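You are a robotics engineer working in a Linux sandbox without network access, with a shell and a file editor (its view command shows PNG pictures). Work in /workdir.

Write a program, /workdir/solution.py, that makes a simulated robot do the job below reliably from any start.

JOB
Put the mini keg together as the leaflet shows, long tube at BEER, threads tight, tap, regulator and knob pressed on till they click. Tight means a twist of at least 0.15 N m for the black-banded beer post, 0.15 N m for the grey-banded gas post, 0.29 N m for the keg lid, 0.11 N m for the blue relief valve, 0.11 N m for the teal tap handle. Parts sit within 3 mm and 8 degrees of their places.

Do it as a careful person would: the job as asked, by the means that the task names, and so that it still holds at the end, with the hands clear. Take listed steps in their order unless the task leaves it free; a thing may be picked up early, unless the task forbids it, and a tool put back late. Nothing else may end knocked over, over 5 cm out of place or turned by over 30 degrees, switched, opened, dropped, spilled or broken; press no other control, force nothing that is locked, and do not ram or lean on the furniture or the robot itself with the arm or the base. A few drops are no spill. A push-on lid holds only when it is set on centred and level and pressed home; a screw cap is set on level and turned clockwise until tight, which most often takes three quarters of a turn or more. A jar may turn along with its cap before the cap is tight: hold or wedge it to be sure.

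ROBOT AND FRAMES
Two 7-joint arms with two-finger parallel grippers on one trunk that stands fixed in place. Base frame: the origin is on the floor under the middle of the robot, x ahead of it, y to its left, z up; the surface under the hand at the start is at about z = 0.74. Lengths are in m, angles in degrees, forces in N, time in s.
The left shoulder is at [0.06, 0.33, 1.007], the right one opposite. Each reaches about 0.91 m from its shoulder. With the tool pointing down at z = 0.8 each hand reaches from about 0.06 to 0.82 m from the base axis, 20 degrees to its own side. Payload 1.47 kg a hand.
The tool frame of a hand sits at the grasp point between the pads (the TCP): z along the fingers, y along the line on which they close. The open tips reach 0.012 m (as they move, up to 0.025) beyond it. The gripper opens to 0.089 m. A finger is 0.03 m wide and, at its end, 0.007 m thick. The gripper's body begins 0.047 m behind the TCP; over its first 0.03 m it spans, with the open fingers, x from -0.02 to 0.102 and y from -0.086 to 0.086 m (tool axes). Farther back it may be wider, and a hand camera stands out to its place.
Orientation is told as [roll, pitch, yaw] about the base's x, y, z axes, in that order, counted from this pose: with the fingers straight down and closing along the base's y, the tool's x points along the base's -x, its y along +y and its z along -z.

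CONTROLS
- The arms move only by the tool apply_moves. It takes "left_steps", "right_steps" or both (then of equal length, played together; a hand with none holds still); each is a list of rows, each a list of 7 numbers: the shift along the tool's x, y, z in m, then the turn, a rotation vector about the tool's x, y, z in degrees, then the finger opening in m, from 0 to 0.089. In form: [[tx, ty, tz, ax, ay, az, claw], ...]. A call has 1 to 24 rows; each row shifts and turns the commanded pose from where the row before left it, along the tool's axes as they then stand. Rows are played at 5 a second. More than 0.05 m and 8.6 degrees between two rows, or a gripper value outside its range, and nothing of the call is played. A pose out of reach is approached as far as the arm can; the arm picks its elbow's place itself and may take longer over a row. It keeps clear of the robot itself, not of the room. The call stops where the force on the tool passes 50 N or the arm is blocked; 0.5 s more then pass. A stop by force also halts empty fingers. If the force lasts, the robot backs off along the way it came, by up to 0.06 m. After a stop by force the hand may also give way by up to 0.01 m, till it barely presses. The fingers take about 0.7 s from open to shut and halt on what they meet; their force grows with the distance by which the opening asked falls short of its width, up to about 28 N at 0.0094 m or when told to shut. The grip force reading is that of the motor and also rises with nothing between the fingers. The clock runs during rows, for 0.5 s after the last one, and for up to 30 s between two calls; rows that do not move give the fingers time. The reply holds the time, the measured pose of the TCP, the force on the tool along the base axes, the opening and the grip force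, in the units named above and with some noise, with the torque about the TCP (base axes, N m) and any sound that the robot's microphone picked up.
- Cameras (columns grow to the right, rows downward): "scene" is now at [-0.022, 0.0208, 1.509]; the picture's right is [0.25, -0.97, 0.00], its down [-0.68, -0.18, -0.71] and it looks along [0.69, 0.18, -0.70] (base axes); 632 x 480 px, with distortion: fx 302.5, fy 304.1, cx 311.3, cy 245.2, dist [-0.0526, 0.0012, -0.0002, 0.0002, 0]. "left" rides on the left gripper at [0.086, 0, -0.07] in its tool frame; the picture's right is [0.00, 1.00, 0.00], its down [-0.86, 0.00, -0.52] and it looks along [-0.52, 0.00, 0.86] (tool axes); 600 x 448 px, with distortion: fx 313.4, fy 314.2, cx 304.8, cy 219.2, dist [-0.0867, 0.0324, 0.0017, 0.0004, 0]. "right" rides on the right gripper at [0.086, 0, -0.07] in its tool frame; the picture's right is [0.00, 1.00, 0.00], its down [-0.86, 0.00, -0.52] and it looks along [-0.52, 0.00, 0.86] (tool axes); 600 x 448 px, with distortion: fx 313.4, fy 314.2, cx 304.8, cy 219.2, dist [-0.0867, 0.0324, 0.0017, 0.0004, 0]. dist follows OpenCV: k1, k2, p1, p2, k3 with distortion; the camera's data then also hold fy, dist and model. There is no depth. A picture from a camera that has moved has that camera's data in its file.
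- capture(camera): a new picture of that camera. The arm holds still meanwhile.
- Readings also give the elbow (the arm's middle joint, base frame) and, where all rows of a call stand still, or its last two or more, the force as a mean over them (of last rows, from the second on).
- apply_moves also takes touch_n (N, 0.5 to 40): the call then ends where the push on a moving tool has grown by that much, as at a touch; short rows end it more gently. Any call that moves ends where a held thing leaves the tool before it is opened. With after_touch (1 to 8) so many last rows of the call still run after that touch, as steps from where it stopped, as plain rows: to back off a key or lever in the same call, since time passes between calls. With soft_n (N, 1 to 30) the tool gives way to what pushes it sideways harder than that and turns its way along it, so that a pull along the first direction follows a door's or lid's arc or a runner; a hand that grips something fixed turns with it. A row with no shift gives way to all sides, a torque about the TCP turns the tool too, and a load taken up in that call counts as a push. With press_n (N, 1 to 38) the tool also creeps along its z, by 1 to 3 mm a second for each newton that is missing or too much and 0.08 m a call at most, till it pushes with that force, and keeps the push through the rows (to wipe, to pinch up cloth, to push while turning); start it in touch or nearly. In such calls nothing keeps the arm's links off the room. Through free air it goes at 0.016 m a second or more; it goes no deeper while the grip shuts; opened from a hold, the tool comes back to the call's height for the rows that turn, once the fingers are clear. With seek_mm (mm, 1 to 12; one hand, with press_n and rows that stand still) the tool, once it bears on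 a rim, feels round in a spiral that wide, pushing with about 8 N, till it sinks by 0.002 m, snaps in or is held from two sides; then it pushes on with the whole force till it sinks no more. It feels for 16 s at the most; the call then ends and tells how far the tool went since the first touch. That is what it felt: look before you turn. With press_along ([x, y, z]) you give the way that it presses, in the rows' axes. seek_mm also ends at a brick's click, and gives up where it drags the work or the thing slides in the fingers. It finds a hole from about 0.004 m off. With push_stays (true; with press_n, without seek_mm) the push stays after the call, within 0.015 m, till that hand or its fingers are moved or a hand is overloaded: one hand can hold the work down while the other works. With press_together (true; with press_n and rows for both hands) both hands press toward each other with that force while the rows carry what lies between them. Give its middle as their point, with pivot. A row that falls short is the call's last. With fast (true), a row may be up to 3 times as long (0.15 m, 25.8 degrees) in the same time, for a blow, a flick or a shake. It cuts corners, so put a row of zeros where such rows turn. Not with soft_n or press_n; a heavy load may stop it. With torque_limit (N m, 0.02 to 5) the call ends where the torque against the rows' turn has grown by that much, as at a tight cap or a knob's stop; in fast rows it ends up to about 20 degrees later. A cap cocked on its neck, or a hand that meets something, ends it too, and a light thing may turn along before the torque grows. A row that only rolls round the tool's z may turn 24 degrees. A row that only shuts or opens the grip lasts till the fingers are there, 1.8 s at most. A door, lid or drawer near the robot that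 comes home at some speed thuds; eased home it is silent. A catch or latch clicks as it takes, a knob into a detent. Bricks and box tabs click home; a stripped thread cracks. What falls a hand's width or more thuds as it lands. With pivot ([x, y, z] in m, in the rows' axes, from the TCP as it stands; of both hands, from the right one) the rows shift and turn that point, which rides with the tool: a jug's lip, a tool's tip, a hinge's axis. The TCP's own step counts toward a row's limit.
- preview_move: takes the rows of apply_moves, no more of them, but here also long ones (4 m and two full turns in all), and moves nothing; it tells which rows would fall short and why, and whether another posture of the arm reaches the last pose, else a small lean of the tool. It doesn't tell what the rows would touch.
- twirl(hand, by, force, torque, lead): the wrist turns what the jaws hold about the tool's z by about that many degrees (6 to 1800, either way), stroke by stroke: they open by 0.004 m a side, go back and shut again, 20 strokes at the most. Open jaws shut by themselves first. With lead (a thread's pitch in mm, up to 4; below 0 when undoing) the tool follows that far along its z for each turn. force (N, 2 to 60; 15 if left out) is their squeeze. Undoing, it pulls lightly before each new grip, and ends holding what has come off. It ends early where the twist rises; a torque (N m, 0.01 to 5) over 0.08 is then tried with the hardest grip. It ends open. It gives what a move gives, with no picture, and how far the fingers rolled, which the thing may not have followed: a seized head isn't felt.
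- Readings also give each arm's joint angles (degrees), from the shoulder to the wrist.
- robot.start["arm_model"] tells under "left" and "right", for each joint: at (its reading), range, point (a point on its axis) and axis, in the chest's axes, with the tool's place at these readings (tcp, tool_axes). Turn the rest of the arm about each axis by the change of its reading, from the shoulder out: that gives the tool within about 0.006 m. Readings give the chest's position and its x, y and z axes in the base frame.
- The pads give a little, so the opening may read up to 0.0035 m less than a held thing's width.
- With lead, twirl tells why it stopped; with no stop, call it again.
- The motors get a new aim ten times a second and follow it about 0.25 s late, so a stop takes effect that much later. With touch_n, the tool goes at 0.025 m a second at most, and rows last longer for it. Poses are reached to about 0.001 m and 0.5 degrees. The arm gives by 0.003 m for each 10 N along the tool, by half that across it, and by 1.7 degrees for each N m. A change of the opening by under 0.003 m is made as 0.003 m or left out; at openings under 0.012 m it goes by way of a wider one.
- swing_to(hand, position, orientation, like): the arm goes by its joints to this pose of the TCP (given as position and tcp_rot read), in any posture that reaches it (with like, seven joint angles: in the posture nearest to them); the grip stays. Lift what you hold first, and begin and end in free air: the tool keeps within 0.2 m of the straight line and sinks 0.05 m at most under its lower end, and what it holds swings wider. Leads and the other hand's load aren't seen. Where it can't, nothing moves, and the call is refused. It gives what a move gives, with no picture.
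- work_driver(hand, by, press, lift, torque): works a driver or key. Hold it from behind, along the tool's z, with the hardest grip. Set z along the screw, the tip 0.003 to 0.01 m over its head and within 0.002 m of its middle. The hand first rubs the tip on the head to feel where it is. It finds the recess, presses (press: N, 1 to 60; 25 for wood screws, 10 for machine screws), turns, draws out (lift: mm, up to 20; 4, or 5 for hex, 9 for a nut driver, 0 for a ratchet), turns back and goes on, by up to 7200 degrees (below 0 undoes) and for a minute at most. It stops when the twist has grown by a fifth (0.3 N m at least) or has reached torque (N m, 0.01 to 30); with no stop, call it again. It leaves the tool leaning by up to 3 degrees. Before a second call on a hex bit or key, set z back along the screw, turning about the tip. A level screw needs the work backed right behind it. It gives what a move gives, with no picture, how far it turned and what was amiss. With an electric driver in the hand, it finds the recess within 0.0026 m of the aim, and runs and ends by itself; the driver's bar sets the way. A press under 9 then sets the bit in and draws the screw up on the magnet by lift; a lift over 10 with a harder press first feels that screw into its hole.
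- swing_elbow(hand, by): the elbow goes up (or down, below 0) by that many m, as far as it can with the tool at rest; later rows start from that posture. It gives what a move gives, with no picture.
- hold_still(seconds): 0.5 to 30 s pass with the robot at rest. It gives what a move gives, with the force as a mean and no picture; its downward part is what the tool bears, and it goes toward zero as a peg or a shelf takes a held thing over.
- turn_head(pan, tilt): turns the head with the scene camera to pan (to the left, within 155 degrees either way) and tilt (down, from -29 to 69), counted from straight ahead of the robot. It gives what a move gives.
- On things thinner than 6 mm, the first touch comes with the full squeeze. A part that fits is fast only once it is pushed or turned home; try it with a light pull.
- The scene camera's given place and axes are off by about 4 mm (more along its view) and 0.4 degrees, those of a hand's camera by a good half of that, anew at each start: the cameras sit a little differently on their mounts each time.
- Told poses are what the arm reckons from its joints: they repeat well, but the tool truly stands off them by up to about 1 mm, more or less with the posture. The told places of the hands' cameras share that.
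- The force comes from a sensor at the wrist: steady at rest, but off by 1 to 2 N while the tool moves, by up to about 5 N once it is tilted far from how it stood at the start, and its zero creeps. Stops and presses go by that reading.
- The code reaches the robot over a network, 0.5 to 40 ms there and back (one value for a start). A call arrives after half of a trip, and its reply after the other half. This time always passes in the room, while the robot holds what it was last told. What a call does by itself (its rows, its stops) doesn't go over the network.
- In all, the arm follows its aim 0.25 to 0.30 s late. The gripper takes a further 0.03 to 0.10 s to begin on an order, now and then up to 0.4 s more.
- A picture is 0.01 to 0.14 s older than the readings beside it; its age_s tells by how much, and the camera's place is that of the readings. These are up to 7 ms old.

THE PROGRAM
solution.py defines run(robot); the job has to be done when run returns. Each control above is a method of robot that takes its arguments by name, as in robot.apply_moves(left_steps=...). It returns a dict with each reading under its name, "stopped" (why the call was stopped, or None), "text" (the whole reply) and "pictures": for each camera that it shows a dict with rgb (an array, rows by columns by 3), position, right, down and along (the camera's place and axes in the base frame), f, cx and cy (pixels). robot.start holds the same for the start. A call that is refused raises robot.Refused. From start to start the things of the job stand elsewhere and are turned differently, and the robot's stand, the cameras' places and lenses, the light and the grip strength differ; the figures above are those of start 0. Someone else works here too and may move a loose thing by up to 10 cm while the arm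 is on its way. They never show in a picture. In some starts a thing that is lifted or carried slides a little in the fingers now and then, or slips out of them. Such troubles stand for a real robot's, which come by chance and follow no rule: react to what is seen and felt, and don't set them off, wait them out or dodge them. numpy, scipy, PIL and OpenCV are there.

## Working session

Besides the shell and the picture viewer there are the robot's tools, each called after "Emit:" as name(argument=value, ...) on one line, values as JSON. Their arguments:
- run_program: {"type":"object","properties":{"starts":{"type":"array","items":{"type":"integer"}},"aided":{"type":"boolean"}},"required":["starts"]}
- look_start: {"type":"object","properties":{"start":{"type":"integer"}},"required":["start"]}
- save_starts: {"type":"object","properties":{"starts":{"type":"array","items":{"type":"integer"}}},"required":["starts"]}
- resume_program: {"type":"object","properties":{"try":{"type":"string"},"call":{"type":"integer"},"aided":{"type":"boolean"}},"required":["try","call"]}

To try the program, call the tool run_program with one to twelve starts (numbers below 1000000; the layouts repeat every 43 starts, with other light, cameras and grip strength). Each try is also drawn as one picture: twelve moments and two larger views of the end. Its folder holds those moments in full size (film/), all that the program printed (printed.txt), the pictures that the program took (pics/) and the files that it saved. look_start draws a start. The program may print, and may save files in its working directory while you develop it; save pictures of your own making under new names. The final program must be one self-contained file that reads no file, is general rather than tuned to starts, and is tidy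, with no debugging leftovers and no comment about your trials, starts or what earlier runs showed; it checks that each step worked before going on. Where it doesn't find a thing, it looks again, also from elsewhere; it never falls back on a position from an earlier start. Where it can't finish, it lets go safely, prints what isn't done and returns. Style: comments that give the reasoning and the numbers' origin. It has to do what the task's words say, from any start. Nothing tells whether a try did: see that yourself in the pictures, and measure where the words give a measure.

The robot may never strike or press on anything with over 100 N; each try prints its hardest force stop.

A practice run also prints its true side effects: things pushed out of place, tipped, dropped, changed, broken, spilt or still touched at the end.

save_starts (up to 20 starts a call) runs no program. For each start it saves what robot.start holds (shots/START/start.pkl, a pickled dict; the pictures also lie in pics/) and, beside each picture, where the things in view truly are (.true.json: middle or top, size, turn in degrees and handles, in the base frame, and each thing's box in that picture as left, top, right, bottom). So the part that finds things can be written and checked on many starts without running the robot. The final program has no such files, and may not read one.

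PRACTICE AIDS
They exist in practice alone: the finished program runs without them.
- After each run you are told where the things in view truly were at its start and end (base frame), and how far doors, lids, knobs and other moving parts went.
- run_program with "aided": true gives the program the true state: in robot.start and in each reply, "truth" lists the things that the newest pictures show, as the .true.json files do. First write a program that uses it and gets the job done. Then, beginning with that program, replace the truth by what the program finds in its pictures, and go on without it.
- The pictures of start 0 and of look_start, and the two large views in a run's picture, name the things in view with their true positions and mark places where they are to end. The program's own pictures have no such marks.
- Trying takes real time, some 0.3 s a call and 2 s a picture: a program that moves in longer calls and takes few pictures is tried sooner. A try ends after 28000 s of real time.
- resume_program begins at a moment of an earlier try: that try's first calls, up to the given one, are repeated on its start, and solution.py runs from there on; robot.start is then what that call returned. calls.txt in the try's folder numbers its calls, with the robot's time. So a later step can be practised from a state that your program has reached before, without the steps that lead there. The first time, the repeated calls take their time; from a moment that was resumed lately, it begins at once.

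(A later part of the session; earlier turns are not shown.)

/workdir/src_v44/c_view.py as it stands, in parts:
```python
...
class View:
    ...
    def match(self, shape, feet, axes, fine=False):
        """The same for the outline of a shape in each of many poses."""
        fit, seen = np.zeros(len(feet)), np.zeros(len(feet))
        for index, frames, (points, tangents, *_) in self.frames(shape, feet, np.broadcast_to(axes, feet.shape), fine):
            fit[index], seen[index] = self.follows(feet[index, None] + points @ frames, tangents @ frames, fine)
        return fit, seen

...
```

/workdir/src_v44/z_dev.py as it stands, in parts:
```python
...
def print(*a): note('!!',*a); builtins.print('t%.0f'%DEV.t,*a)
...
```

```bash
cd /workdir; cat src/z_dev.py | head -170; cat src/b3_hand.py | sed -n 60,165p
```

```text
# ============================== development only ==============================
import re, pickle, time, traceback, builtins, os
np.set_printoptions(precision=4, suppress=True, linewidth=200)
NAMES={'long dip tube':'long tube','short dip tube':'short tube','poppet':'poppet','grey-banded gas post':'gas post','black-banded beer post':'beer post','lid gasket':'gasket','keg lid':'lid','blue relief valve':'valve','black beer tap':'tap','grey gas regulator':'regulator','teal tap handle':'handle','yellow pressure knob':'knob'}
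class DEV: job=None; n=0; calls=0; t=0; tag=''; truth=None; T={}; log=None; cheat=False; surveys=0; most=5; pressed=False; turned=0
def note(*a):
    if DEV.log is None: DEV.log=open('log.txt','w')
    builtins.print(*a,file=DEV.log,flush=True)
def print(*a): note('!!',*a); builtins.print('t%.0f'%DEV.t,*a)
def truefoot(t):
    n=NAMES[t['name']]; c=np.array(t['centre']); off={'tap':0.016,'regulator':0.0045}.get(n,0)
    return at_height(c-off*level(np.array(t['yaw']-90.)),t['foot_top_z'][0])
class Spy:
    def __init__(s,r): s.r=r; s.start=r.start; s.Refused=r.Refused; s.last=r.start
    def __getattr__(s,name):
        def f(**k):
            out=getattr(s.r,name)(**k); DEV.calls+=1
            if name=='capture':
                c=k['camera']; p=dict(out['pictures'][c]); DEV.n+=1; DEV.truth=out.get('truth'); j=DEV.job
                a=[a for a in j.arms if a.side==c]
                fr=[f.name for f in traceback.extract_stack()[:-1] if f.name not in('look','f','wrapped')][-1]
                p.update(cam=c,tag=fr+' '+(j.steps[0].kind if j.steps else ''),truth=DEV.truth,call=DEV.calls,read={kk:v for kk,v in {**s.last,**out}.items() if kk not in('pictures','truth')},
                         keg=j.keg.place.copy(),todo=len(j.steps),leaflet=j.room.leaflet.place.copy(),mount=a[0].mount.copy() if a else None,cast=a[0].cast.copy() if a else None,
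                         held=a and a[0].held and (a[0].held.kind,a[0].held.foot.copy(),a[0].held.axis.copy(),a[0].held.nose),lowest=j.move and j.move.hold.lowest,
                         loose=[(q.kind,q.foot.copy(),q.axis.copy(),q.nose) for q in j.room.loose],stand=j.room.stand)
                pickle.dump(p,open('p%03d.pkl'%DEV.n,'wb')); note('#%d   pic %03d %s'%(DEV.calls,DEV.n,p['tag']))
                return out
            s.last=out; DEV.t=out['t']; h=k.get('hand') or ('left' if 'left_steps' in k else 'right')
            extra=[l for l in out['text'].split('\n') if not l.startswith(('left','right','chest','head','t:','truth','stopped'))]
            R=Rotation.from_euler('xyz',out[h+'_tcp_rot'],degrees=True).as_matrix()*[-1,1,-1]
            fr=[f.name for f in traceback.extract_stack()[:-1] if f.name not in('call','send','play','line','stay','f','wrapped')][-1]
            note('#%d t%.1f %s %s n%d'%(DEV.calls,out['t'],h[0],fr if name=='apply_moves' else name,len(k.get(h+'_steps',[]))),','.join('%s=%s'%(kk[:6],np.round(np.array(v,float),2)) for kk,v in k.items() if 'steps' not in kk and kk not in('hand','press_along') and v is not False),
                 '%.4f %.4f %.4f'%tuple(out[h+'_position']),'h%.1f t%.1f'%(wrap(bearing(R[:,1])+90),np.degrees(np.arctan2(R[2,0],-R[2,2]))),'F%.1f,%.1f,%.1f'%tuple(out[h+'_contact_force']),'T%.2f,%.2f,%.2f'%tuple(out[h+'_wrist_torque']) if fr in('tighten','press','stroke') else '','g%.1f/%.0f'%(out[h+'_finger_gap']*1000,out[h+'_gripper_force']),
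                 'q3=%.0f q7=%.0f'%(out[h+'_joint angles'][2],out[h+'_joint angles'][6]),re.sub(r' \(\w+ hand\)|stopped in |the force on the tool changed by as much as was asked|; the commanded.*','',out['stopped'] or '')[:110],*[e[:200] for e in extra])
            return out
        return f
def true_pieces(truth):
    return [(Piece(NAMES[t['name']],truefoot(t),UP,level(t['yaw']-90.) if NAMES[t['name']] in NOSES else None),t) for t in truth or [] if t['name'] in NAMES]
def boxmid(q): return q.middle+(0 if q.nose is None else q.nose*{'tap':0.016,'regulator':0.0045}[q.kind])
def wrap_method(cls,name,after=None,before=None):
    old=getattr(cls,name)
    def wrapped(self,*a,**k):
        if before: before(self,*a)
        r=old(self,*a,**k)
        if after:
            o=after(self,r,*a)
            if o is not None: r=o
        return r
    setattr(cls,name,wrapped)
_look=Arm.look
def look(self):
    v=_look(self); v.truth=DEV.truth; return v
Arm.look=look
def after_stock(job,r,views):
    T={}
    for v in views:
        for p,t in true_pieces(v.truth): T[(p.kind,tuple(t['centre']))]=(p,t)
    want=[s.kind for s in job.steps]; good=[]
    for p,t in T.values():
        if p.kind not in want or (min(apart(p.foot,job.keg.site(s,0)) for s in(BEER,MIDDLE,GAS))<0.01 and t['tilt']<30 and p.foot[2]>0.76): continue
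        if t['tilt']>8:
            m=[q for q in job.room.loose if q.kind==p.kind and (not q.upright or t['tilt']<30) and np.linalg.norm(boxmid(q)-t['centre'])<0.007]
            print('LYING',p.kind,t['centre'],t['tilt'],'found' if m else 'MISSED'); good+=m[:1]; continue
        m=[q for q in job.room.loose if q.kind==p.kind and q.upright and np.linalg.norm(q.middle-p.middle)<0.006 and (p.nose is None or p.nose@q.nose>0.96)]
        if not m and DEV.cheat!=2: print('MISSED',p.kind,(p.foot-job.keg.site(0,0)).round(3))
        good.append(m[0] if m else p)
    if T and DEV.cheat: job.room.loose=good; job.room.stand=[] if DEV.surveys==0 else job.room.stand; job.room.note_stand()
    note('stock',[(q.kind,q.foot.round(3).tolist(),round(q.lean)) for q in job.room.loose],'keg',job.keg.place,'leaflet',job.room.leaflet.place)
_stock=Job.take_stock
def take_stock(job,views):
    if DEV.cheat!=2: _stock(job,views)
    else: job.room.loose=[]
    after_stock(job,None,views)
Job.take_stock=take_stock
def before_survey(job):
    DEV.surveys+=1
    if DEV.surveys>DEV.most: raise RuntimeError('dev stop')
wrap_method(Job,'survey',None,before_survey)
wrap_method(Job,'catch_thread',lambda j,r,*a: note('      CAUGHT',r))
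def after_tight(j,r,arm,hold,step,foot,*a): note('      TIGHT',r,step.kind,'%.3f'%arm.twist(foot),'turned %.0f'%DEV.turned)
wrap_method(Job,'tighten',after_tight)
def before_stroke(j,arm,*a): DEV.h0=arm.pose[3]
def after_stroke(j,r,arm,*a): DEV.turned+=DEV.h0-arm.pose[3]
wrap_method(Job,'stroke',after_stroke,before_stroke)
_do=Job.do
def do(job,step):
    DEV.turned=0; DEV.pressed=False
    if DEV.cheat and step.site in getattr(DEV,'skip',[]) and step.kind in ('tap','regulator','handle','knob','valve'): return print('SKIP',step.kind)
    try: _do(job,step)
    except Skip:
        print('SKIP',step.kind)
        if step.kind in('gas post','beer post','lid','tap','regulator'): DEV.skip=getattr(DEV,'skip',[])+[step.site]
Job.do=do
class Skip(Exception): pass
def before_fetch(job,step):
    if DEV.cheat and not any(p.kind==step.kind for p in job.room.loose): raise Skip
wrap_method(Job,'fetch',None,before_fetch)
_confirm=Job.confirm
def confirm(job,view,piece):
    r=_confirm(job,view,piece)
    if r: return r
    c=[(p,t) for p,t in true_pieces(view.truth) if p.kind==piece.kind]
    near=[p for p,t in c if t['tilt']<5 and apart(p.foot,piece.foot)<0.008]
    if near: print('CONFIRM FAILED',piece.kind)
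    if DEV.cheat and near: return near[0]
Job.confirm=confirm
def after_confirm(job,r,view,piece):
    c=[(p,t) for p,t in true_pieces(view.truth) if p.kind==piece.kind]
    if c and r:
        p,t=min(c,key=lambda c:apart(c[0].foot,piece.foot))
        if not piece.upright: return note('      confirm lying',((boxmid(r)-t['centre'])*1000).round(1),'heading %.0f lean %.0f'%(r.heading,r.lean),t['yaw'],t['tilt'])
        note('      confirm err',((r.foot-p.foot)*1000).round(1),'nose',None if p.nose is None else wrap(bearing(r.nose)-bearing(p.nose)).round(),'moved',(apart(p.foot,piece.foot)*1000).round())
        if apart(r.foot,p.foot)>0.003 or (p.nose is not None and p.nose@r.nose<0.99):
            print('BAD CONFIRM',p.kind)
            if DEV.cheat and t['tilt']<5: return p
wrap_method(Job,'confirm',after_confirm)
def after_plan(room,m,piece,step):
    if not m: return print('no plan',piece.kind,(piece.foot-room.keg.site(0,0)).round(3))
    note('== plan',piece.kind,m.arm.side,'cost %.1f tilt %.0f width %.0f'%(m.cost,m.hold.tilt,(m.hold.width or 0)*1000),'pick',m.pick,'place',m.place)
wrap_method(Room,'plan',after_plan)
def after_set(job,r,arm,hold,step,*a): note('      SET',r,'aim err',(tool_axes(arm.pose[3],0.).T@(DEV.target-arm.load.foot)*1000).round(1)[:2],'foot z %.4f'%arm.load.foot[2])
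wrap_method(Job,'set_on',after_set)
def before_sight(job,arm,hold,step): DEV.f0=hold.piece.foot.copy(); DEV.k0=job.keg.place.copy()
def after_sight(job,r,arm,hold,step):
    DEV.target=job.keg.site(step.site,DECK) if r is None else r; e=''
    for p,t in true_pieces(DEV.truth):
        if p.kind==step.kind and np.linalg.norm(np.array(t['centre'])-arm.load.middle)<0.04:
            e='true-believed %s tilt %s'%((tool_axes(arm.pose[3],0.).T@(p.middle-arm.load.middle)*[1000,1000,-1000]).round(1),t['tilt'])
    note('      sight: in hand moved',((hold.piece.foot-DEV.f0)*1000).round(1),'lean %.1f %.1f'%(hold.tilt-arm.pose[4],np.degrees(hold.piece.axis[1])),'keg moved',((job.keg.place-DEV.k0)*1000).round(1)[:2],'site',None if r is None else ((r-job.keg.site(step.site,r[2]))*1000).round(1)[:2],e)
wrap_method(Job,'sight',after_sight,before_sight)
def after_view(job,r,*a):
    k=[t for t in DEV.truth or [] if t['name']=='mini keg']
    note('      keg',job.keg.place,*(['err',((job.keg.place-k[0]['centre'])*1000).round(1)[:2],'yaw',k[0]['yaw']] if k else []))
wrap_method(Job,'view_keg',after_view)
def after_check(job,r,step):
    e=None
    for p,t in true_pieces(DEV.truth):
        if p.kind==step.kind and apart(p.foot,job.keg.site(step.site,0))<0.03 and p.foot[2]>0.76:
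            e=(p.foot-job.keg.site(step.site,step.home))*1000
            note('      TRUE',e.round(1),'tilt',t['tilt'],'yaw',t['yaw'])
            if abs(e[2])>1.6 or t['tilt']>3: (note if step.kind=='gasket' and not DEV.pressed else print)('NOT HOME',step.kind,e.round(1),t['tilt'])
    note('      CHECK',step.kind,r and ((r.foot-job.keg.site(step.site,step.home))*1000).round(1),np.round(getattr(job.keg,'seen',0),2))
    if e is not None and not r: print('NOT SEEN',step.kind)
wrap_method(Job,'inspect',after_check)
def after_finish(j,r,step,piece): DEV.pressed=True; note('      FINISH',step.kind,r)
wrap_method(Job,'finish',after_finish)
_init=Job.__init__
def init(self,robot): _init(self,robot); DEV.job=self
Job.__init__=init
_give=Job.give_up
def give_up(job,why):
    if not isinstance(why,Mishap): raise why
    _give(job,why)
Job.give_up=give_up
_run=run
def run(robot):
    t0=time.time(); DEV.cheat=CHEAT
    try: _run(Spy(robot))
    except Exception: note(traceback.format_exc()); builtins.print(traceback.format_exc()[-400:] if 'dev stop' not in traceback.format_exc() else 'dev stop')
    builtins.print('real %.0f cpu %.0f mem %d'%(time.time()-t0,time.process_time(),__import__('resource').getrusage(0).ru_maxrss//1024))
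    for box in finger_boxes(gap) + list(BODY_BOXES):
        spacing = 0.006 if box[0, 2] > 0 else 0.016 if box[1, 2] > -0.07 else 0.028
        grid = mesh(*[np.linspace(low, high, 2 + int((high - low) / spacing)) for low, high in box.T])
        points.append(grid[((grid == box[0]) | (grid == box[1])).any(1)])
    return np.vstack(points)


def clearance(points, columns):
    """For each set of points, the least distance to the columns; below 0 inside one."""
    least = np.full(len(points), 0.1)
    x, y, z = np.moveaxis(points.astype(np.float32), -1, 0)
    lowest = z.min(1)
    for x0, y0, x1, y1, radius, top in columns:
        near = np.flatnonzero(lowest < top + 0.04)
        dx, dy, run_x, run_y = x[near] - x0, y[near] - y0, x1 - x0, y1 - y0
        share = np.clip((dx * run_x + dy * run_y) / (run_x ** 2 + run_y ** 2 + 1e-9), 0, 1)
        beside, above = np.hypot(dx - share * run_x, dy - share * run_y) - radius, z[near] - top
        distance = np.hypot(beside.clip(0), above.clip(0)) + np.maximum(beside, above).clip(None, 0)
        least[near] = np.minimum(least[near], distance.min(1))
    return least


class Hold:
    """A part in the frame of a hand that takes it with this tilt. The part leans toward
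    the hand's heading, and its spout or gauge is turned from that heading."""

    def __init__(self, kind, tilt, grip=None, turn=None, lean=0.0):
        shape, (self.width, self.lowest) = SHAPES[kind], np.multiply(grip or GRIPS[kind], MM)
        # Open, the pads leave 7 mm to each side. From the rise on, the tips are over the part and its foot shows.
        self.opening = self.width + 0.014
        self.rise = max(0.035, shape.height - self.lowest + 0.015)
        self.clear = shape.height - self.lowest + 0.003  # the least rise that takes the tips off the part
        up, back = tool_axes(0.0, tilt).T @ UP, tool_axes(0.0, tilt + lean).T
        axis, nose = back @ UP, None if turn is None else back @ level(turn)
        if abs(axis @ up) > STRAIGHT:
            # A tilted pad takes the part near its lower corner: 15 mm over that, the axis is
            # as far from the pad's side as from its tip.
            way = -1 if tilt < 0 else 1
            ahead = way * tool_axes(0.0, tilt)[0]
            corner = np.array([-0.015 * way, WALL * shape.ring, tip_depth(self.width)])
            reach = 0.015 * np.tan(np.radians(45 - abs(tilt)))
            if lean and kind in STUBBY:  # it is to be laid on its side, which then has to be about as low as the pads
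                reach = max(reach, 0.03 * np.cos(np.radians(tilt)) - shape.radius - 0.003)
            foot = corner + ahead * reach - up * (self.lowest - shape.foot_height(lean))
        else:
            tips = mesh([-0.015, 0.015], [0], [tip_depth(self.width)])
            offset = (shape.radius_at(self.lowest + 0.02) - self.width / 2) * nose[1] if kind == "regulator" else 0
            # The pad's slanting edge only just gets past a stubby part's middle, so there it goes down to the table.
            height = (tips @ up).min() - (0.8 * MM if kind in STUBBY else shape.radius / 6) + shape.foot_height(lean)
            foot = np.linalg.solve([axis, up, [0, 1, 0]], [(tips @ axis).min() - self.lowest, height, offset])
        self.piece = Piece(kind, foot, axis, nose)
        # Once a tap that lay is stood up, its spout is over a finger, which has to back out before it rises.
        self.retreat = 0.045 if kind == "tap" and lean and abs(nose[1]) > 0.7 else 0

    @property
    def tilt(self):
        """The hand's tilt at which the part is upright."""
        return np.degrees(np.arctan2(self.piece.axis[0], -self.piece.axis[2]))

    def heading(self, nose):
        """The hand's heading at which the upright part's nose points that way."""
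        return bearing(nose) - bearing(tool_axes(0.0, self.tilt) @ self.piece.nose)

    def poses(self, feet, headings, leans=0.0):
        """The hand's poses that put the part on these feet."""
        tilts = wrap(np.full(len(headings), self.tilt) - leans)
        return np.column_stack([feet - tool_axes(headings, tilts) @ self.piece.foot, headings, tilts])

    def choices(self, piece):
        """All poses of the hand in which the held part is where that one is."""
        if piece.lying:
            return self.poses(piece.foot, piece.heading + np.array([0, 180.0]), piece.lean * np.array([1, -1]))
        headings = np.arange(0, 360, 7.5) if self.piece.nose is None else np.array([self.heading(piece.nose)])
        return self.poses(piece.foot, headings, piece.lean)

    def draw_in(self, piece):
        """The pads draw the part to their middle; along them it stays where it was seen."""
        foot = np.array([piece.foot[0], self.piece.foot[1], piece.foot[2]])
        self.piece = Piece(piece.kind, foot, unit(piece.axis * [1, 0, 1]), piece.nose)
        return self.piece


class Clutch(Hold):
    """A hold from any side, round that share of the part's length, or on a leaning gasket's high wall. The
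    part turns in it as it will and may have any width, so it only serves to get the part out into the open."""
    tilt = 0.0

    def __init__(self, piece, tilt, skew, share):
        # Open to a flat gasket's whole width, the tips are 4 mm higher than they are at its wall's.
        super().__init__(piece.kind, tilt, (GRIPS[piece.kind][0], -0.5 if piece.shape.ring and piece.upright else 1.2))
        axes, self.tilt, self.skew, self.width = tool_axes(piece.heading + skew, tilt), tilt, skew, None
        if piece.shape.ring and piece.lying:
            under = piece.foot + WALL * np.cross(piece.axis, level(piece.heading + 90))
        else:
            under = at_height(piece.foot + piece.axis * share * piece.shape.height, piece.place[2])
            ahead, aside, _ = level_frames(np.array([piece.heading + skew]))[0] @ (piece.points() - under).T
            right, left = np.percentile(aside[abs(ahead) < 0.03], [0, 100])
            under += level(piece.heading + skew + 90) * (left + right) / 2
            self.opening, self.rise = left - right + 0.01, 2 * piece.shape.radius + 0.02
        self.piece = piece.moved(axes.T, self.piece.foot * [1, 0, 1] - axes.T @ under)

    def choices(self, piece):
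        return self.poses(piece.foot, np.array([piece.heading + self.skew]))

    def draw_in(self, piece):
        return self.piece
```

```bash
cd /workdir; awk '/== plan handle right cost 0.0/{f=1} f{print; n++} n>75{exit}' runs/047_start141/log.txt | cut -c1-230
```

```text
== plan handle right cost 0.0 tilt 0 width 26 pick [ 0.4627 -0.2564  0.7909 60.      0.    ] place [ 0.5501 -0.067   1.0364 60.      0.    ]
#313 t580.2 r fly n10 fast=1.0 0.4623 -0.2567 0.8357 h60.0 t-0.2 F-0.7,0.0,0.4  g40.2/0 q3=-26 q7=-50 
#314   pic 053 approach handle
      confirm err [-1.3 -2.1  0. ] nose None moved 2.0
#315 t583.0 r descend n11 touch_=5.0 0.4622 -0.2577 0.7909 h60.0 t-0.2 F-0.9,0.3,0.5  g40.2/0 q3=-24 q7=-55 
#316 t584.1 r grasp n1  0.4623 -0.2577 0.7911 h60.0 t-0.1 F-0.8,0.6,1.0  g25.4/26 q3=-24 q7=-55 
#317 t585.1 r rise n2  0.4620 -0.2579 0.8267 h60.0 t-0.1 F-0.7,0.5,0.1  g25.4/26 q3=-25 q7=-51 
#318 t588.8 r fly n15  0.5378 -0.0872 1.0713 h60.0 t-0.1 F-0.8,0.4,0.1  g25.4/26 q3=-18 q7=-36 
#319   pic 054 sight handle
      sight: in hand moved [ 1.1  0.  -0. ] lean -1.0 0.0 keg moved [0.  0.1] site [ 0.2 -0.3] true-believed [ 1.2 -0.1 -0.2] tilt 0
#320 t590.6 r set_on n6  0.5495 -0.0674 1.0481 h60.0 t-0.9 F-0.9,0.4,0.4  g25.4/26 q3=-17 q7=-35 
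#321 t592.7 r lower n8 touch_=7.0 0.5497 -0.0685 1.0334 h60.0 t-1.0 F-0.8,0.4,0.5  g25.4/26 q3=-16 q7=-35 
      SET True aim err [ 0.5 -0.2] foot z 0.9823
#322 t594.0 r catch_thread n1  0.5496 -0.0684 1.0334 h60.0 t-1.0 F-1.0,0.5,0.4  g25.4/12 q3=-16 q7=-35 
#323 t596.3 r stroke n9 torque=0.07,fast=1.0 0.5508 -0.0674 1.0321 h-131.7 t-1.1 F-0.8,0.9,0.2 T-0.14,-0.12,0.00 g25.4/12 q3=-42 q7=151 
#324 t598.7 r pull n9 touch_=5.0 0.5510 -0.0673 1.0423 h-132.0 t-1.1 F-0.8,0.3,0.2  g25.4/11 q3=-42 q7=151 
      CAUGHT False
#325 t599.6 r seat n1  0.5511 -0.0673 1.0422 h-132.1 t-1.1 F-1.0,0.6,0.1  g25.4/25 q3=-42 q7=151 
#326 t600.9 r seat n4 touch_=7.0 0.5510 -0.0676 1.0500 h-132.1 t-1.1 F-1.0,0.4,0.4  g25.4/24 q3=-42 q7=152 
#327 t602.2 r swing_elbow n0 by=0.3 0.5505 -0.0681 1.0504 h-132.0 t-1.1 F-0.8,0.6,0.3  g25.4/24 q3=-14 q7=157 
#328 t606.9 r fly n21  0.4875 0.0014 1.0893 h0.1 t20.2 F-0.7,0.5,0.2  g25.0/25 q3=1 q7=48 
#329   pic 055 view_keg handle
      keg [ 0.55    0.0009 -0.1208] err [-0.  -0.1] yaw -90.0
#330 t610.9 r fly n12  0.5374 -0.0886 1.0711 h59.9 t-1.0 F-0.7,0.5,-0.1  g25.0/24 q3=-4 q7=-33 
#331   pic 056 sight handle
      sight: in hand moved [-6.   0.   0.1] lean -1.0 0.0 keg moved [ 0.6 -0.1] site [ 0.  -0.3] true-believed [ 7.2 -0.3  6. ] tilt 3
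#332 t612.8 r set_on n6  0.5535 -0.0622 1.0481 h60.0 t-2.1 F-0.6,0.7,0.2  g25.0/24 q3=-3 q7=-32 
#333 t614.9 r lower n8 touch_=7.0 0.5538 -0.0624 1.0348 h60.0 t-2.1 F-1.0,0.7,3.5  g25.0/24 q3=-3 q7=-32 
#334 t619.8 r press n1 press_=8.0,seek_m=4.0 0.5504 -0.0659 1.0280 h60.0 t-1.9 F-1.1,0.2,0.7 T-0.11,-0.13,0.01 g25.0/24 q3=-3 q7=-32 row 1: it sank and bears again, or is held from two sides the right tool went since the first tou
#335 t620.7 r press n2  0.5505 -0.0660 1.0280 h60.0 t-1.9 F-1.1,0.2,0.8 T-0.09,-0.12,0.00 g25.0/25 q3=-3 q7=-32 
      SET True aim err [4.5 0.6] foot z 0.9770
#336 t621.4 r catch_thread n1  0.5505 -0.0660 1.0280 h60.0 t-1.9 F-0.9,0.7,0.5  g25.0/11 q3=-3 q7=-32 
#337 t625.4 r stroke n17 torque=0.07,fast=1.0 0.5449 -0.0725 1.0289 h-132.2 t-2.3 F3.1,6.0,0.3 T-0.06,-0.06,0.02 g25.0/11 q3=-20 q7=156 
#338 t627.7 r pull n9 touch_=5.0 0.5438 -0.0767 1.0377 h-132.1 t-2.2 F-0.8,0.9,-0.1  g25.0/11 q3=-20 q7=156 
      CAUGHT False
#339 t628.4 r seat n1  0.5438 -0.0766 1.0376 h-132.1 t-2.2 F-0.8,1.0,-0.2  g25.0/25 q3=-20 q7=156 
#340 t630.4 r seat n7 touch_=7.0 0.5435 -0.0762 1.0502 h-132.1 t-2.2 F-0.9,0.6,-0.1  g25.0/25 q3=-20 q7=156 
#341 t635.7 r fly n24  0.5422 -0.0820 1.0729 h36.8 t-2.3 F-1.1,0.4,0.1  g25.0/25 q3=-7 q7=-10 
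#342 t637.2 r fly n5  0.5422 -0.0825 1.0724 h60.2 t-2.3 F-1.0,0.7,-0.1  g25.0/25 q3=-4 q7=-33 
#343   pic 057 sight handle
      sight: in hand moved [-8.8  0.   0.1] lean 7.1 0.0 keg moved [ 0.  -0.6] site [ 0.  -0.5] true-believed [ 9.1 -1.2  3.6] tilt 15
#344 t638.5 r fly n3  0.5420 -0.0829 1.0711 h60.2 t4.8 F-0.8,0.5,-0.1  g25.0/25 q3=-4 q7=-35 
#345   pic 058 sight handle
      sight: in hand moved [-1.   0.  -0.1] lean -1.0 0.0 keg moved [-0.1 -0.5] site [-0.1 -0.4] true-believed [10.2 -1.3  6.1] tilt 8
#346 t640.3 r set_on n6  0.5564 -0.0576 1.0493 h60.1 t4.3 F-0.7,0.6,0.0  g25.0/25 q3=-3 q7=-33 
#347 t642.4 r lower n8 touch_=7.0 0.5571 -0.0579 1.0343 h60.1 t4.3 F-0.7,0.8,0.3  g25.0/25 q3=-3 q7=-34 
#348 t655.7 r press n1 press_=8.0,seek_m=4.0 0.5561 -0.0633 1.0277 h60.6 t4.4 F-1.0,0.7,0.7 T-0.09,-0.12,0.00 g25.0/25 q3=-2 q7=-35 row 1: it sank and bears again, or is held from two sides the right tool went since the first touc
#349 t656.6 r press n2  0.5562 -0.0633 1.0277 h60.6 t4.4 F-1.4,0.8,0.4 T-0.10,-0.13,0.00 g25.0/25 q3=-2 q7=-35 
      SET True aim err [ 2.2 -2.2] foot z 0.9756
#350 t657.9 r catch_thread n1  0.5561 -0.0633 1.0277 h60.6 t4.4 F-1.1,0.8,0.2  g25.0/11 q3=-2 q7=-35 
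#351 t663.0 r stroke n17 torque=0.07,fast=1.0 0.5438 -0.0779 1.0280 h-132.4 t4.0 F-3.2,2.1,0.3 T-0.05,-0.01,0.05 g25.0/12 q3=-20 q7=157 
#352 t665.4 r pull n9 touch_=5.0 0.5445 -0.0793 1.0372 h-132.3 t4.0 F-0.8,0.5,-0.3  g25.0/11 q3=-20 q7=157 
      CAUGHT False
#353 t666.3 r seat n1  0.5445 -0.0794 1.0372 h-132.3 t4.0 F-0.8,0.5,0.0  g25.0/25 q3=-20 q7=157 
#354 t668.2 r seat n7 touch_=7.0 0.5450 -0.0793 1.0513 h-132.3 t4.0 F-1.0,0.6,-0.3  g25.0/24 q3=-20 q7=157 
#355 t673.6 r fly n24  0.5445 -0.0797 1.0726 h37.0 t3.9 F-0.8,0.9,-0.2  g25.0/25 q3=-3 q7=-10 
#356 t675.1 r fly n5  0.5442 -0.0804 1.0723 h59.6 t4.2 F-1.1,0.6,-0.3  g25.0/25 q3=-1 q7=-34 
#357   pic 059 sight handle
      sight: in hand moved [-6.5  0.  -0.6] lean 6.4 0.0 keg moved [0.4 0.6] site [ 0.  -0.5] true-believed [10.8  0.4  5.8] tilt 17
#358 t676.3 r fly n3  0.5435 -0.0797 1.0717 h59.7 t10.2 F-0.8,0.6,-0.1  g25.0/25 q3=-1 q7=-36 
#359   pic 060 sight handle
      sight: in hand moved [-0.5  0.  -0.1] lean 0.1 0.0 keg moved [-0.1 -0.1] site [ 0.  -0.4] true-believed [10.2  0.3  7.7] tilt 11
#360 t678.2 r set_on n6  0.5554 -0.0603 1.0500 h60.1 t10.3 F-0.6,0.6,0.2  g25.0/25 q3=-0 q7=-36 
#361 t680.3 r lower n8 touch_=7.0 0.5554 -0.0602 1.0348 h60.1 t10.2 F-0.8,0.8,0.0  g25.0/25 q3=-0 q7=-36 
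#362 t684.4 r press n1 press_=8.0,seek_m=4.0 0.5551 -0.0612 1.0267 h59.7 t10.6 F-1.0,1.0,1.2 T-0.12,-0.04,0.00 g25.0/24 q3=-0 q7=-36 row 1: it sank and bears again, or is held from two sides the right tool went since the first tou
#363 t685.4 r press n2  0.5551 -0.0612 1.0267 h59.7 t10.6 F-1.6,0.7,0.5 T-0.11,-0.15,-0.02 g25.0/25 q3=-0 q7=-36 
      SET True aim err [ 3.  -0.1] foot z 0.9733
#364 t686.6 r catch_thread n1  0.5551 -0.0612 1.0267 h59.7 t10.6 F-0.8,1.0,0.2  g25.0/11 q3=-0 q7=-36 
#365 t690.4 r stroke n16 torque=0.07,fast=1.0 0.5417 -0.0789 1.0271 h-132.0 t10.4 F-3.5,1.7,0.3 T0.01,-0.09,0.06 g25.0/12 q3=-15 q7=158 
#366 t692.7 r pull n9 touch_=5.0 0.5420 -0.0801 1.0371 h-131.9 t10.3 F-0.9,0.7,0.1  g25.0/11 q3=-15 q7=158 
      CAUGHT False
#367 t693.4 r seat n1  0.5420 -0.0801 1.0370 h-131.9 t10.3 F-0.8,0.5,-0.2  g25.0/24 q3=-15 q7=158 
#368 t695.5 r seat n8 touch_=7.0 0.5420 -0.0800 1.0515 h-131.9 t10.3 F-1.0,0.3,-0.2  g25.0/25 q3=-15 q7=157 
#369 t700.3 r fly n21  0.4895 0.0005 1.0899 h-0.1 t20.1 F-0.7,0.6,-0.1  g25.0/25 q3=0 q7=48 
#370   pic 061 view_keg handle
      keg [ 0.5511 -0.     -0.9008] err [0.1 1. ] yaw -91.0
```

```bash
cd /workdir; grep -h -A1 "SET True" runs/0{37,40,44,45,46,47}_*/log.txt >/dev/null; python3 - <<'E'
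import glob,re,collections
S=collections.defaultdict(list)
for f in sorted(glob.glob('runs/0[34][0-9]_*/log.txt')):
    if int(f[5:8])<33: continue
    kind=None;first=True
    L=open(f).read().split('\n')
    for i,l in enumerate(L):
        m=re.match(r'== plan (.*?) (left|right) cost \S+ tilt (\S+)',l)
        if m: kind=m[1];tilt=m[3];first=True
        m=re.match(r'\s+SET (\w+) aim err \[(.*)\] foot z (\S+)',l)
        if m and kind in('handle','valve','lid','gas post','beer post'):
            c=None
            for l2 in L[i+1:i+12]:
                if 'CAUGHT' in l2: c=l2.split()[1];break
                if 'SET' in l2 or '== plan' in l2: break
            S[kind].append((f[5:-8],tilt,first,m[1],float(m[3]),c)); first=False
for k,v in S.items():
    print(k,len(v),'first caught',sum(x[2] and x[5]=='True' for x in v),'of',sum(x[2] for x in v))
    z=sorted(x[4] for x in v if x[5]=='True'); print('  z caught',z[:4],z[len(z)//2],z[-4:])
    for x in v:
        if x[5]!='True': print('   ',x)
E
```

```text
gas post 91 first caught 78 of 83
  z caught [0.9012, 0.9021, 0.9024, 0.9026] 0.9046 [0.9055, 0.9058, 0.9063, 0.907]
    ('033_start18', '-10', True, 'True', 0.9047, 'False')
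    ('033_start4', '-10', True, 'True', 0.9055, 'False')
    ('037_start47', '30', True, 'True', 0.9005, 'False')
    ('037_start47', '30', False, 'True', 0.9003, 'False')
    ('037_start47', '30', False, 'True', 0.9002, 'False')
    ('037_start47', '30', False, 'True', 0.8989, 'False')
    ('037_start47', '30', False, 'False', 0.9102, None)
    ('037_start47', '30', False, 'False', 0.9095, None)
    ('037_start48', '0', True, 'True', 0.9046, 'False')
    ('044_start115', '-10', True, 'True', 0.9063, 'False')
beer post 90 first caught 79 of 84
  z caught [0.9009, 0.9022, 0.9023, 0.9028] 0.9045 [0.9063, 0.9064, 0.9065, 0.9075]
    ('033_start18', '5', True, 'False', 0.9115, None)
    ('033_start18', '5', False, 'False', 0.9103, None)
    ('033_start18', '5', False, 'False', 0.91, None)
    ('034_start22', '-20', True, 'True', 0.9048, None)
    ('040_start96', '-5', True, 'False', 0.9105, None)
    ('044_start112', '0', True, 'False', 0.912, None)
    ('047_start136', '-5', True, 'True', 0.9052, 'False')
lid 135 first caught 74 of 93
  z caught [0.905, 0.9097, 0.9107, 0.9108] 0.912 [0.9143, 0.9144, 0.9146, 0.9149]
    ('033_start17', '50', True, 'False', 0.9191, None)
    ('033_start17', '-20', True, 'True', 0.9159, 'False')
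    ('033_start17', '-20', False, 'True', 0.9157, 'False')
    ('033_start17', '-20', False, 'True', 0.9156, 'False')
    ('033_start17', '-20', False, 'True', 0.9155, 'False')
    ('033_start17', '-20', False, 'True', 0.9158, 'False')
    ('033_start17', '-20', False, 'True', 0.9156, 'False')
    ('033_start17', '-20', True, 'True', 0.9158, 'False')
    ('033_start17', '-20', False, 'True', 0.913, 'False')
    ('033_start17', '-20', False, 'True', 0.9112, 'False')
    ('033_start17', '-20', False, 'True', 0.9113, 'False')
    ('033_start17', '-20', False, 'True', 0.9112, 'False')
    ('033_start17', '-20', False, 'True', 0.9111, 'False')
    ('033_start17', '0', True, 'True', 0.9122, 'False')
    ('033_start17', '0', False, 'True', 0.9066, 'False')
    ('033_start17', '0', False, 'True', 0.9021, 'False')
    ('033_start17', '0', False, 'True', 0.9005, 'False')
    ('033_start17', '0', False, 'True', 0.8959, 'False')
    ('033_start17', '0', False, 'True', 0.8955, 'False')
    ('033_start17', '0', True, 'True', 0.9079, 'False')
    ('033_start17', '0', False, 'True', 0.9031, 'False')
    ('033_start17', '0', False, 'True', 0.9026, 'False')
    ('033_start17', '0', False, 'True', 0.9023, 'False')
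    ('033_start17', '0', False, 'True', 0.9024, 'False')
    ('033_start17', '0', False, 'True', 0.9009, 'False')
    ('038_start50', '-20', True, 'False', 0.9171, None)
    ('038_start50', '-20', True, 'False', 0.9216, None)
    ('038_start50', '-20', False, 'False', 0.9202, None)
    ('038_start50', '-20', False, 'False', 0.9195, None)
    ('038_start50', '-20', False, 'False', 0.9181, None)
    ('038_start50', '-20', False, 'False', 0.9183, None)
    ('038_start50', '-20', False, 'False', 0.9184, None)
    ('038_start51', '0', True, 'True', 0.913, 'False')
    ('038_start52', '0', True, 'False', 0.9166, None)
    ('038_start52', '0', False, 'False', 0.9193, None)
    ('038_start52', '0', False, 'True', 0.9152, 'False')
    ('038_start52', '0', True, 'False', 0.9211, None)
    ('038_start52', '0', False, 'False', 0.9172, None)
    ('038_start52', '0', False, 'True', 0.9144, 'False')
    ('038_start55', '-5', True, 'False', 0.9178, None)
    ('038_start58', '45', True, 'True', 0.9095, 'False')
    ('038_start58', '-10', True, 'True', 0.9153, 'False')
    ('038_start58', '-10', False, 'False', 0.916, None)
    ('039_start61', '0', True, 'True', 0.9126, 'False')
    ('039_start62', '0', True, 'True', 0.915, 'False')
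    ('039_start62', '0', False, 'True', 0.9138, 'False')
    ('039_start63', '0', True, 'True', 0.9121, 'False')
    ('039_start65', '0', True, 'False', 0.9203, None)
    ('039_start65', '0', False, 'False', 0.9191, None)
    ('039_start65', '0', False, 'False', 0.9192, None)
    ('039_start65', '0', False, 'False', 0.9187, None)
    ('039_start65', '0', False, 'True', 0.9137, 'False')
    ('039_start68', '-10', True, 'True', 0.9132, 'False')
    ('039_start69', '10', True, 'True', 0.9149, 'False')
valve 123 first caught 68 of 79
  z caught [0.921, 0.9215, 0.9215, 0.9216] 0.9219 [0.9229, 0.923, 0.9231, 0.924]
    ('033_start4', '-5', True, 'True', 0.9232, 'False')
    ('033_start4', '-5', False, 'True', 0.9225, 'False')
    ('033_start4', '-5', False, 'True', 0.9226, 'False')
    ('033_start4', '-5', False, 'True', 0.9225, 'False')
    ('033_start4', '-5', False, 'True', 0.9225, 'False')
    ('033_start4', '-5', False, 'True', 0.9234, 'False')
    ('033_start4', '-5', True, 'True', 0.9234, 'False')
    ('033_start4', '-5', False, 'True', 0.9231, 'False')
    ('033_start4', '-5', False, 'True', 0.9229, 'False')
    ('033_start4', '-5', False, 'True', 0.9229, 'False')
    ('033_start4', '-5', False, 'True', 0.923, 'False')
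    ('033_start4', '-5', False, 'True', 0.9229, 'False')
    ('033_start4', '-5', True, 'True', 0.9231, 'False')
    ('033_start4', '-5', False, 'True', 0.923, 'False')
    ('033_start4', '-5', False, 'True', 0.9229, 'False')
    ('033_start4', '-5', False, 'True', 0.923, 'False')
    ('033_start4', '-5', False, 'True', 0.9228, 'False')
    ('033_start4', '-5', False, 'True', 0.9227, 'False')
    ('033_start4', '-5', True, 'True', 0.9233, 'False')
    ('033_start4', '-5', False, 'True', 0.9231, 'False')
    ('033_start4', '-5', False, 'True', 0.9232, 'False')
    ('033_start4', '-5', False, 'True', 0.9229, 'False')
    ('033_start4', '-5', False, 'True', 0.923, 'False')
    ('033_start4', '-5', False, 'True', 0.9229, 'False')
    ('033_start4', '-10', True, 'True', 0.9233, 'False')
    ('033_start4', '-10', False, 'True', 0.9233, 'False')
    ('033_start4', '-10', False, 'True', 0.9235, 'False')
    ('033_start4', '-10', False, 'True', 0.9234, 'False')
    ('033_start4', '-10', False, 'True', 0.9234, 'False')
    ('033_start4', '-10', False, 'True', 0.9231, 'False')
    ('033_start4', '-10', True, 'True', 0.9227, 'False')
    ('033_start4', '-10', False, 'True', 0.9228, 'False')
    ('033_start4', '-10', False, 'True', 0.9228, 'False')
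    ('033_start4', '-10', False, 'True', 0.9233, 'False')
    ('033_start4', '-10', False, 'True', 0.9234, 'False')
    ('033_start4', '-10', False, 'True', 0.9233, 'False')
    ('033_start4', '-10', True, 'True', 0.923, 'False')
    ('033_start4', '-10', False, 'True', 0.9229, 'False')
    ('033_start4', '-10', False, 'True', 0.9235, 'False')
    ('033_start4', '-10', False, 'True', 0.9235, 'False')
    ('033_start4', '-10', False, 'True', 0.9235, 'False')
    ('033_start4', '-10', False, 'True', 0.9234, 'False')
    ('033_start4', '-10', True, 'True', 0.9234, 'False')
    ('033_start4', '-10', False, 'True', 0.9236, 'False')
    ('033_start4', '-10', False, 'True', 0.9239, 'False')
    ('033_start4', '-10', False, 'True', 0.9239, 'False')
    ('038_start59', '0', True, 'True', 0.9239, 'False')
    ('038_start59', '0', True, 'True', 0.9236, 'False')
    ('038_start59', '0', False, 'True', 0.9233, 'False')
    ('038_start59', '0', False, 'True', 0.9223, 'False')
    ('038_start59', '0', False, 'True', 0.9206, 'False')
    ('038_start59', '0', False, 'True', 0.9184, 'False')
    ('038_start59', '0', False, 'True', 0.9182, 'False')
    ('047_start138', '25', True, 'True', 0.924, 'False')
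handle 83 first caught 65 of 70
  z caught [0.9801, 0.9817, 0.9818, 0.9819] 0.9826 [0.9829, 0.9829, 0.9829, 0.9829]
    ('044_start109', '-20', True, 'True', 0.9883, 'False')
    ('044_start112', '5', True, 'True', 0.983, 'False')
    ('044_start115', '5', True, 'True', 0.9827, 'False')
    ('045_start109', '-20', True, 'True', 0.9879, 'False')
    ('045_start109', '-20', False, 'True', 0.9807, 'False')
    ('045_start109', '-20', False, 'True', 0.9814, 'False')
    ('045_start109', '-20', False, 'True', 0.9769, 'False')
    ('045_start109', '-20', False, 'True', 0.9688, 'False')
    ('045_start109', '-20', False, 'True', 0.9701, 'False')
    ('047_start141', '0', True, 'True', 0.9823, 'False')
    ('047_start141', '0', False, 'True', 0.977, 'False')
    ('047_start141', '0', False, 'True', 0.9756, 'False')
    ('047_start141', '0', False, 'True', 0.9733, 'False')
    ('047_start141', '0', False, 'True', 0.9637, 'False')
    ('047_start141', '0', False, 'True', 0.9596, 'False')
```

```bash
cd /workdir; python3 - <<'E'
import glob,re
for f in sorted(glob.glob('runs/04[4-7]_*/log.txt')):
    L=open(f).read().split('\n'); kind=None
    for i,l in enumerate(L):
        m=re.match(r'== plan (.*?) (left|right) cost \S+ tilt (\S+)',l)
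        if m: kind=m[1]; first=True
        if kind=='handle' and 'SET' in l and first:
            first=False
            s=[x for x in L[i-6:i] if 'sight:' in x]
            print(f[5:-8], s and s[-1][s[-1].find('true-bel'):], '|',re.sub(r'q3=\S+ q7=\S+','',L[i-1])[-90:].split(' h')[-1],'|',l.strip(), [x.strip() for x in L[i:i+6] if 'CAUGHT' in x])
E
grep -n "handle" -A6 src/b1_shape.py | head -40
```

```text
044_start105 true-believed [ 0.6  0.6 -0.5] tilt 1 | 45.0 t-1.1 F-1.9,-2.1,1.5  g25.7/28   | SET True aim err [ 1.3 -0.8] foot z 0.9826 ['CAUGHT True']
044_start106 true-believed [ 1.1 -0.2 -0.2] tilt 0 | 74.7 t-11.1 F-2.4,-3.1,1.2  g25.2/28   | SET True aim err [ 1.6 -0. ] foot z 0.9825 ['CAUGHT True']
044_start109 true-believed [3.7 0.1 2.3] tilt 1 | 104.8 t-22.3 F0.2,0.2,1.0  g25.3/28  row 8:  | SET True aim err [ 0.8 -0.2] foot z 0.9883 ['CAUGHT False']
044_start111 true-believed [-0.5  0.9  0. ] tilt 0 | 82.6 t-10.1 F-0.8,-0.9,3.0  g25.5/28   | SET True aim err [0.3 0.2] foot z 0.9828 ['CAUGHT True']
044_start112 true-believed [ 2.4 -0.  -0.6] tilt 0 | 82.4 t2.6 F-2.6,-4.3,1.1  g25.2/25  row 8:  | SET True aim err [ 2.9 -0.6] foot z 0.9830 ['CAUGHT False']
044_start113 true-believed [ 0.8  0.7 -0.7] tilt 0 | 60.1 t-0.7 F-1.6,-3.0,2.0  g25.2/28   | SET True aim err [ 0.9 -0.4] foot z 0.9826 ['CAUGHT True']
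044_start114 true-believed [ 0.4  0.4 -0.3] tilt 1 | 44.8 t-5.0 F-1.5,-1.6,0.2  g25.3/28  row 8:  | SET True aim err [ 1.1 -0.5] foot z 0.9824 ['CAUGHT True']
044_start115 true-believed [ 1.5 -0.1 -0.1] tilt 0 | 82.6 t3.2 F-0.8,-2.0,-0.4  g25.6/27  row 8:  | SET True aim err [ 1.1 -0.3] foot z 0.9827 ['CAUGHT False']
044_start116 true-believed [ 1.8  0.8 -0.3] tilt 0 | 165.2 t-7.3 F2.1,1.3,0.4  g25.1/28   | SET True aim err [1.8 0.6] foot z 0.9826 ['CAUGHT True']
045_start105 true-believed [ 1.2  0.2 -0.6] tilt 1 | 45.1 t-1.0 F-2.7,-1.6,0.7  g25.7/28   | SET True aim err [ 1.4 -0.2] foot z 0.9829 ['CAUGHT True']
045_start107 true-believed [ 1.2 -0.1 -0.2] tilt 0 | 67.4 t-0.6 F-1.2,-2.0,0.4  g25.2/23  row 8:  | SET True aim err [ 0.9 -0.2] foot z 0.9826 ['CAUGHT True']
045_start108 true-believed [ 0.8  0.6 -0. ] tilt 0 | 60.0 t-0.2 F-2.6,-2.6,1.6  g25.2/28  row 8:  | SET True aim err [ 1.1 -0.3] foot z 0.9826 ['CAUGHT True']
045_start109 true-believed [4.  0.7 1.2] tilt 3 | 104.9 t-20.9 F0.3,0.3,0.7  g25.3/28  row 8:  | SET True aim err [0.2 0.5] foot z 0.9879 ['CAUGHT False']
045_start109 true-believed [ 1.  -0.3 -0. ] tilt 0 | -7.6 t-1.3 F-2.7,0.9,0.9  g24.9/28  row 8:  | SET True aim err [ 1.5 -0.3] foot z 0.9822 ['CAUGHT True']
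045_start110 true-believed [ 1.2 -0.4 -0.2] tilt 0 | 60.1 t-1.7 F-1.5,-2.4,1.2  g25.2/28  row 8:  | SET True aim err [ 1.7 -0.4] foot z 0.9829 ['CAUGHT True']
045_start117 true-believed [ 1.9 -0.1 -0. ] tilt 1 | 59.9 t2.9 F-3.5,-3.2,0.9  g25.1/28  row 8:  | SET True aim err [ 1.6 -0.4] foot z 0.9824 ['CAUGHT True']
046_start109 true-believed [-0.5  0.8 -0.6] tilt 1 | 67.6 t35.3 F-1.3,-0.5,3.1  g25.3/28   | SET True aim err [0.1 0.7] foot z 0.9826 ['CAUGHT True']
046_start129 true-believed [ 1.6  0.3 -0.5] tilt 0 | -0.2 t-1.2 F-2.3,-0.6,1.7  g25.1/28   | SET True aim err [ 1.2 -1. ] foot z 0.9824 ['CAUGHT True']
046_start130 true-believed [1.5 0.5 0.2] tilt 0 | 60.0 t-0.1 F-1.5,-1.9,2.1  g25.5/28   | SET True aim err [ 0.9 -0.6] foot z 0.9828 ['CAUGHT True']
046_start131 true-believed [ 1.6  0.1 -0.1] tilt 0 | 45.1 t-0.8 F-1.5,-1.1,0.7  g25.6/28  row 8:  | SET True aim err [ 1.5 -0.4] foot z 0.9827 ['CAUGHT True']
046_start132 true-believed [0.3 0.2 0.3] tilt 0 | 60.0 t-0.9 F-1.5,-3.0,0.4  g25.3/28  row 8:  | SET True aim err [1.  0.2] foot z 0.9828 ['CAUGHT True']
046_start133 true-believed [1.  0.9 0.2] tilt 0 | 67.4 t-11.4 F-0.8,-1.7,0.9  g25.6/27   | SET True aim err [ 1.3 -0.3] foot z 0.9824 ['CAUGHT True']
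047_start134 true-believed [ 0.7  0.5 -0.4] tilt 0 | 52.4 t-5.4 F-1.5,-2.5,1.7  g25.5/28   | SET True aim err [ 0.7 -0.8] foot z 0.9828 ['CAUGHT True']
047_start135 true-believed [0.9 0.3 0.2] tilt 0 | 59.8 t-1.7 F-3.0,-2.4,0.7  g25.2/28  row 8:  | SET True aim err [ 1.8 -0.6] foot z 0.9826 ['CAUGHT True']
047_start136 true-believed [ 1.5  0.1 -0.3] tilt 1 | 60.0 t-7.2 F-2.9,-1.8,0.4  g25.2/27  row 8:  | SET True aim err [ 1.9 -0.5] foot z 0.9828 ['CAUGHT True']
047_start137 true-believed [ 0.5  0.2 -0.6] tilt 2 | 52.7 t-0.5 F-4.1,-3.6,2.3  g25.7/28  row 8:  | SET True aim err [ 1.3 -0.3] foot z 0.9825 ['CAUGHT True']
047_start138 true-believed [ 0.9  0.2 -0.1] tilt 1 | 44.9 t-0.5 F-3.2,-2.4,0.7  g25.2/28  row 8:  | SET True aim err [ 1.3 -0.8] foot z 0.9820 ['CAUGHT True']
047_start139 true-believed [ 1.3 -0.6  0.2] tilt 0 | 59.8 t-1.6 F-1.8,-2.3,0.6  g25.7/25  row 8:  | SET True aim err [ 1.4 -0.4] foot z 0.9828 ['CAUGHT True']
047_start140 true-believed [ 1.6 -0.9 -0.5] tilt 1 | 7.4 t14.8 F-1.0,-0.9,1.0  g25.1/28   | SET True aim err [0.8 0.2] foot z 0.9827 ['CAUGHT True']
047_start141 true-believed [ 1.2 -0.1 -0.2] tilt 0 | 60.0 t-1.0 F-0.8,0.4,0.5  g25.4/26   | SET True aim err [ 0.5 -0.2] foot z 0.9823 ['CAUGHT False']
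047_start141 true-believed [1.8 0.  0.1] tilt 0 | 59.8 t-1.1 F-1.5,-1.7,0.9  g25.4/26  row 8:  | SET True aim err [ 1.3 -0.5] foot z 0.9829 ['CAUGHT True']
047_start142 true-believed [ 0.4  0.6 -0.9] tilt 2 | 120.2 t45.1 F-2.3,-1.7,3.0  g25.2/28   | SET True aim err [-0.7  1. ] foot z 0.9825 ['CAUGHT True']
047_start143 true-believed [ 0.8 -0.4  0.7] tilt 0 | 60.3 t-0.8 F-3.6,-2.8,0.7  g25.6/28  row 8:  | SET True aim err [ 1.9 -0.4] foot z 0.9821 ['CAUGHT True']
047_start144 true-believed [ 1.2 -0.4  0.4] tilt 0 | 60.0 t-1.3 F-2.3,-3.3,1.2  g25.2/28   | SET True aim err [ 1.8 -0.7] foot z 0.9826 ['CAUGHT True']
132:    "handle": Shape([(10, 10.5, 10.5, "teal"), (45, 10.5, 13, "teal"), (51.5, 13, 12.3, "teal"),
133-                     (55, 12.3, 7.5, "teal")], (4.5, 0)),
134-    "knob": Shape([(10, 14, 14, "yellow"), (15, 14, 12.5, "yellow")], (3.7, 0)),
135-}
136-PORT = Shape([(12, 8, 8, "steel")], (0, 4.3))
137-NECK = Shape([(16, 23, 23, "steel")], (0, 19.7))
138-BARREL = Shape([(168, 102, 102, "steel")], (0, 97))
```

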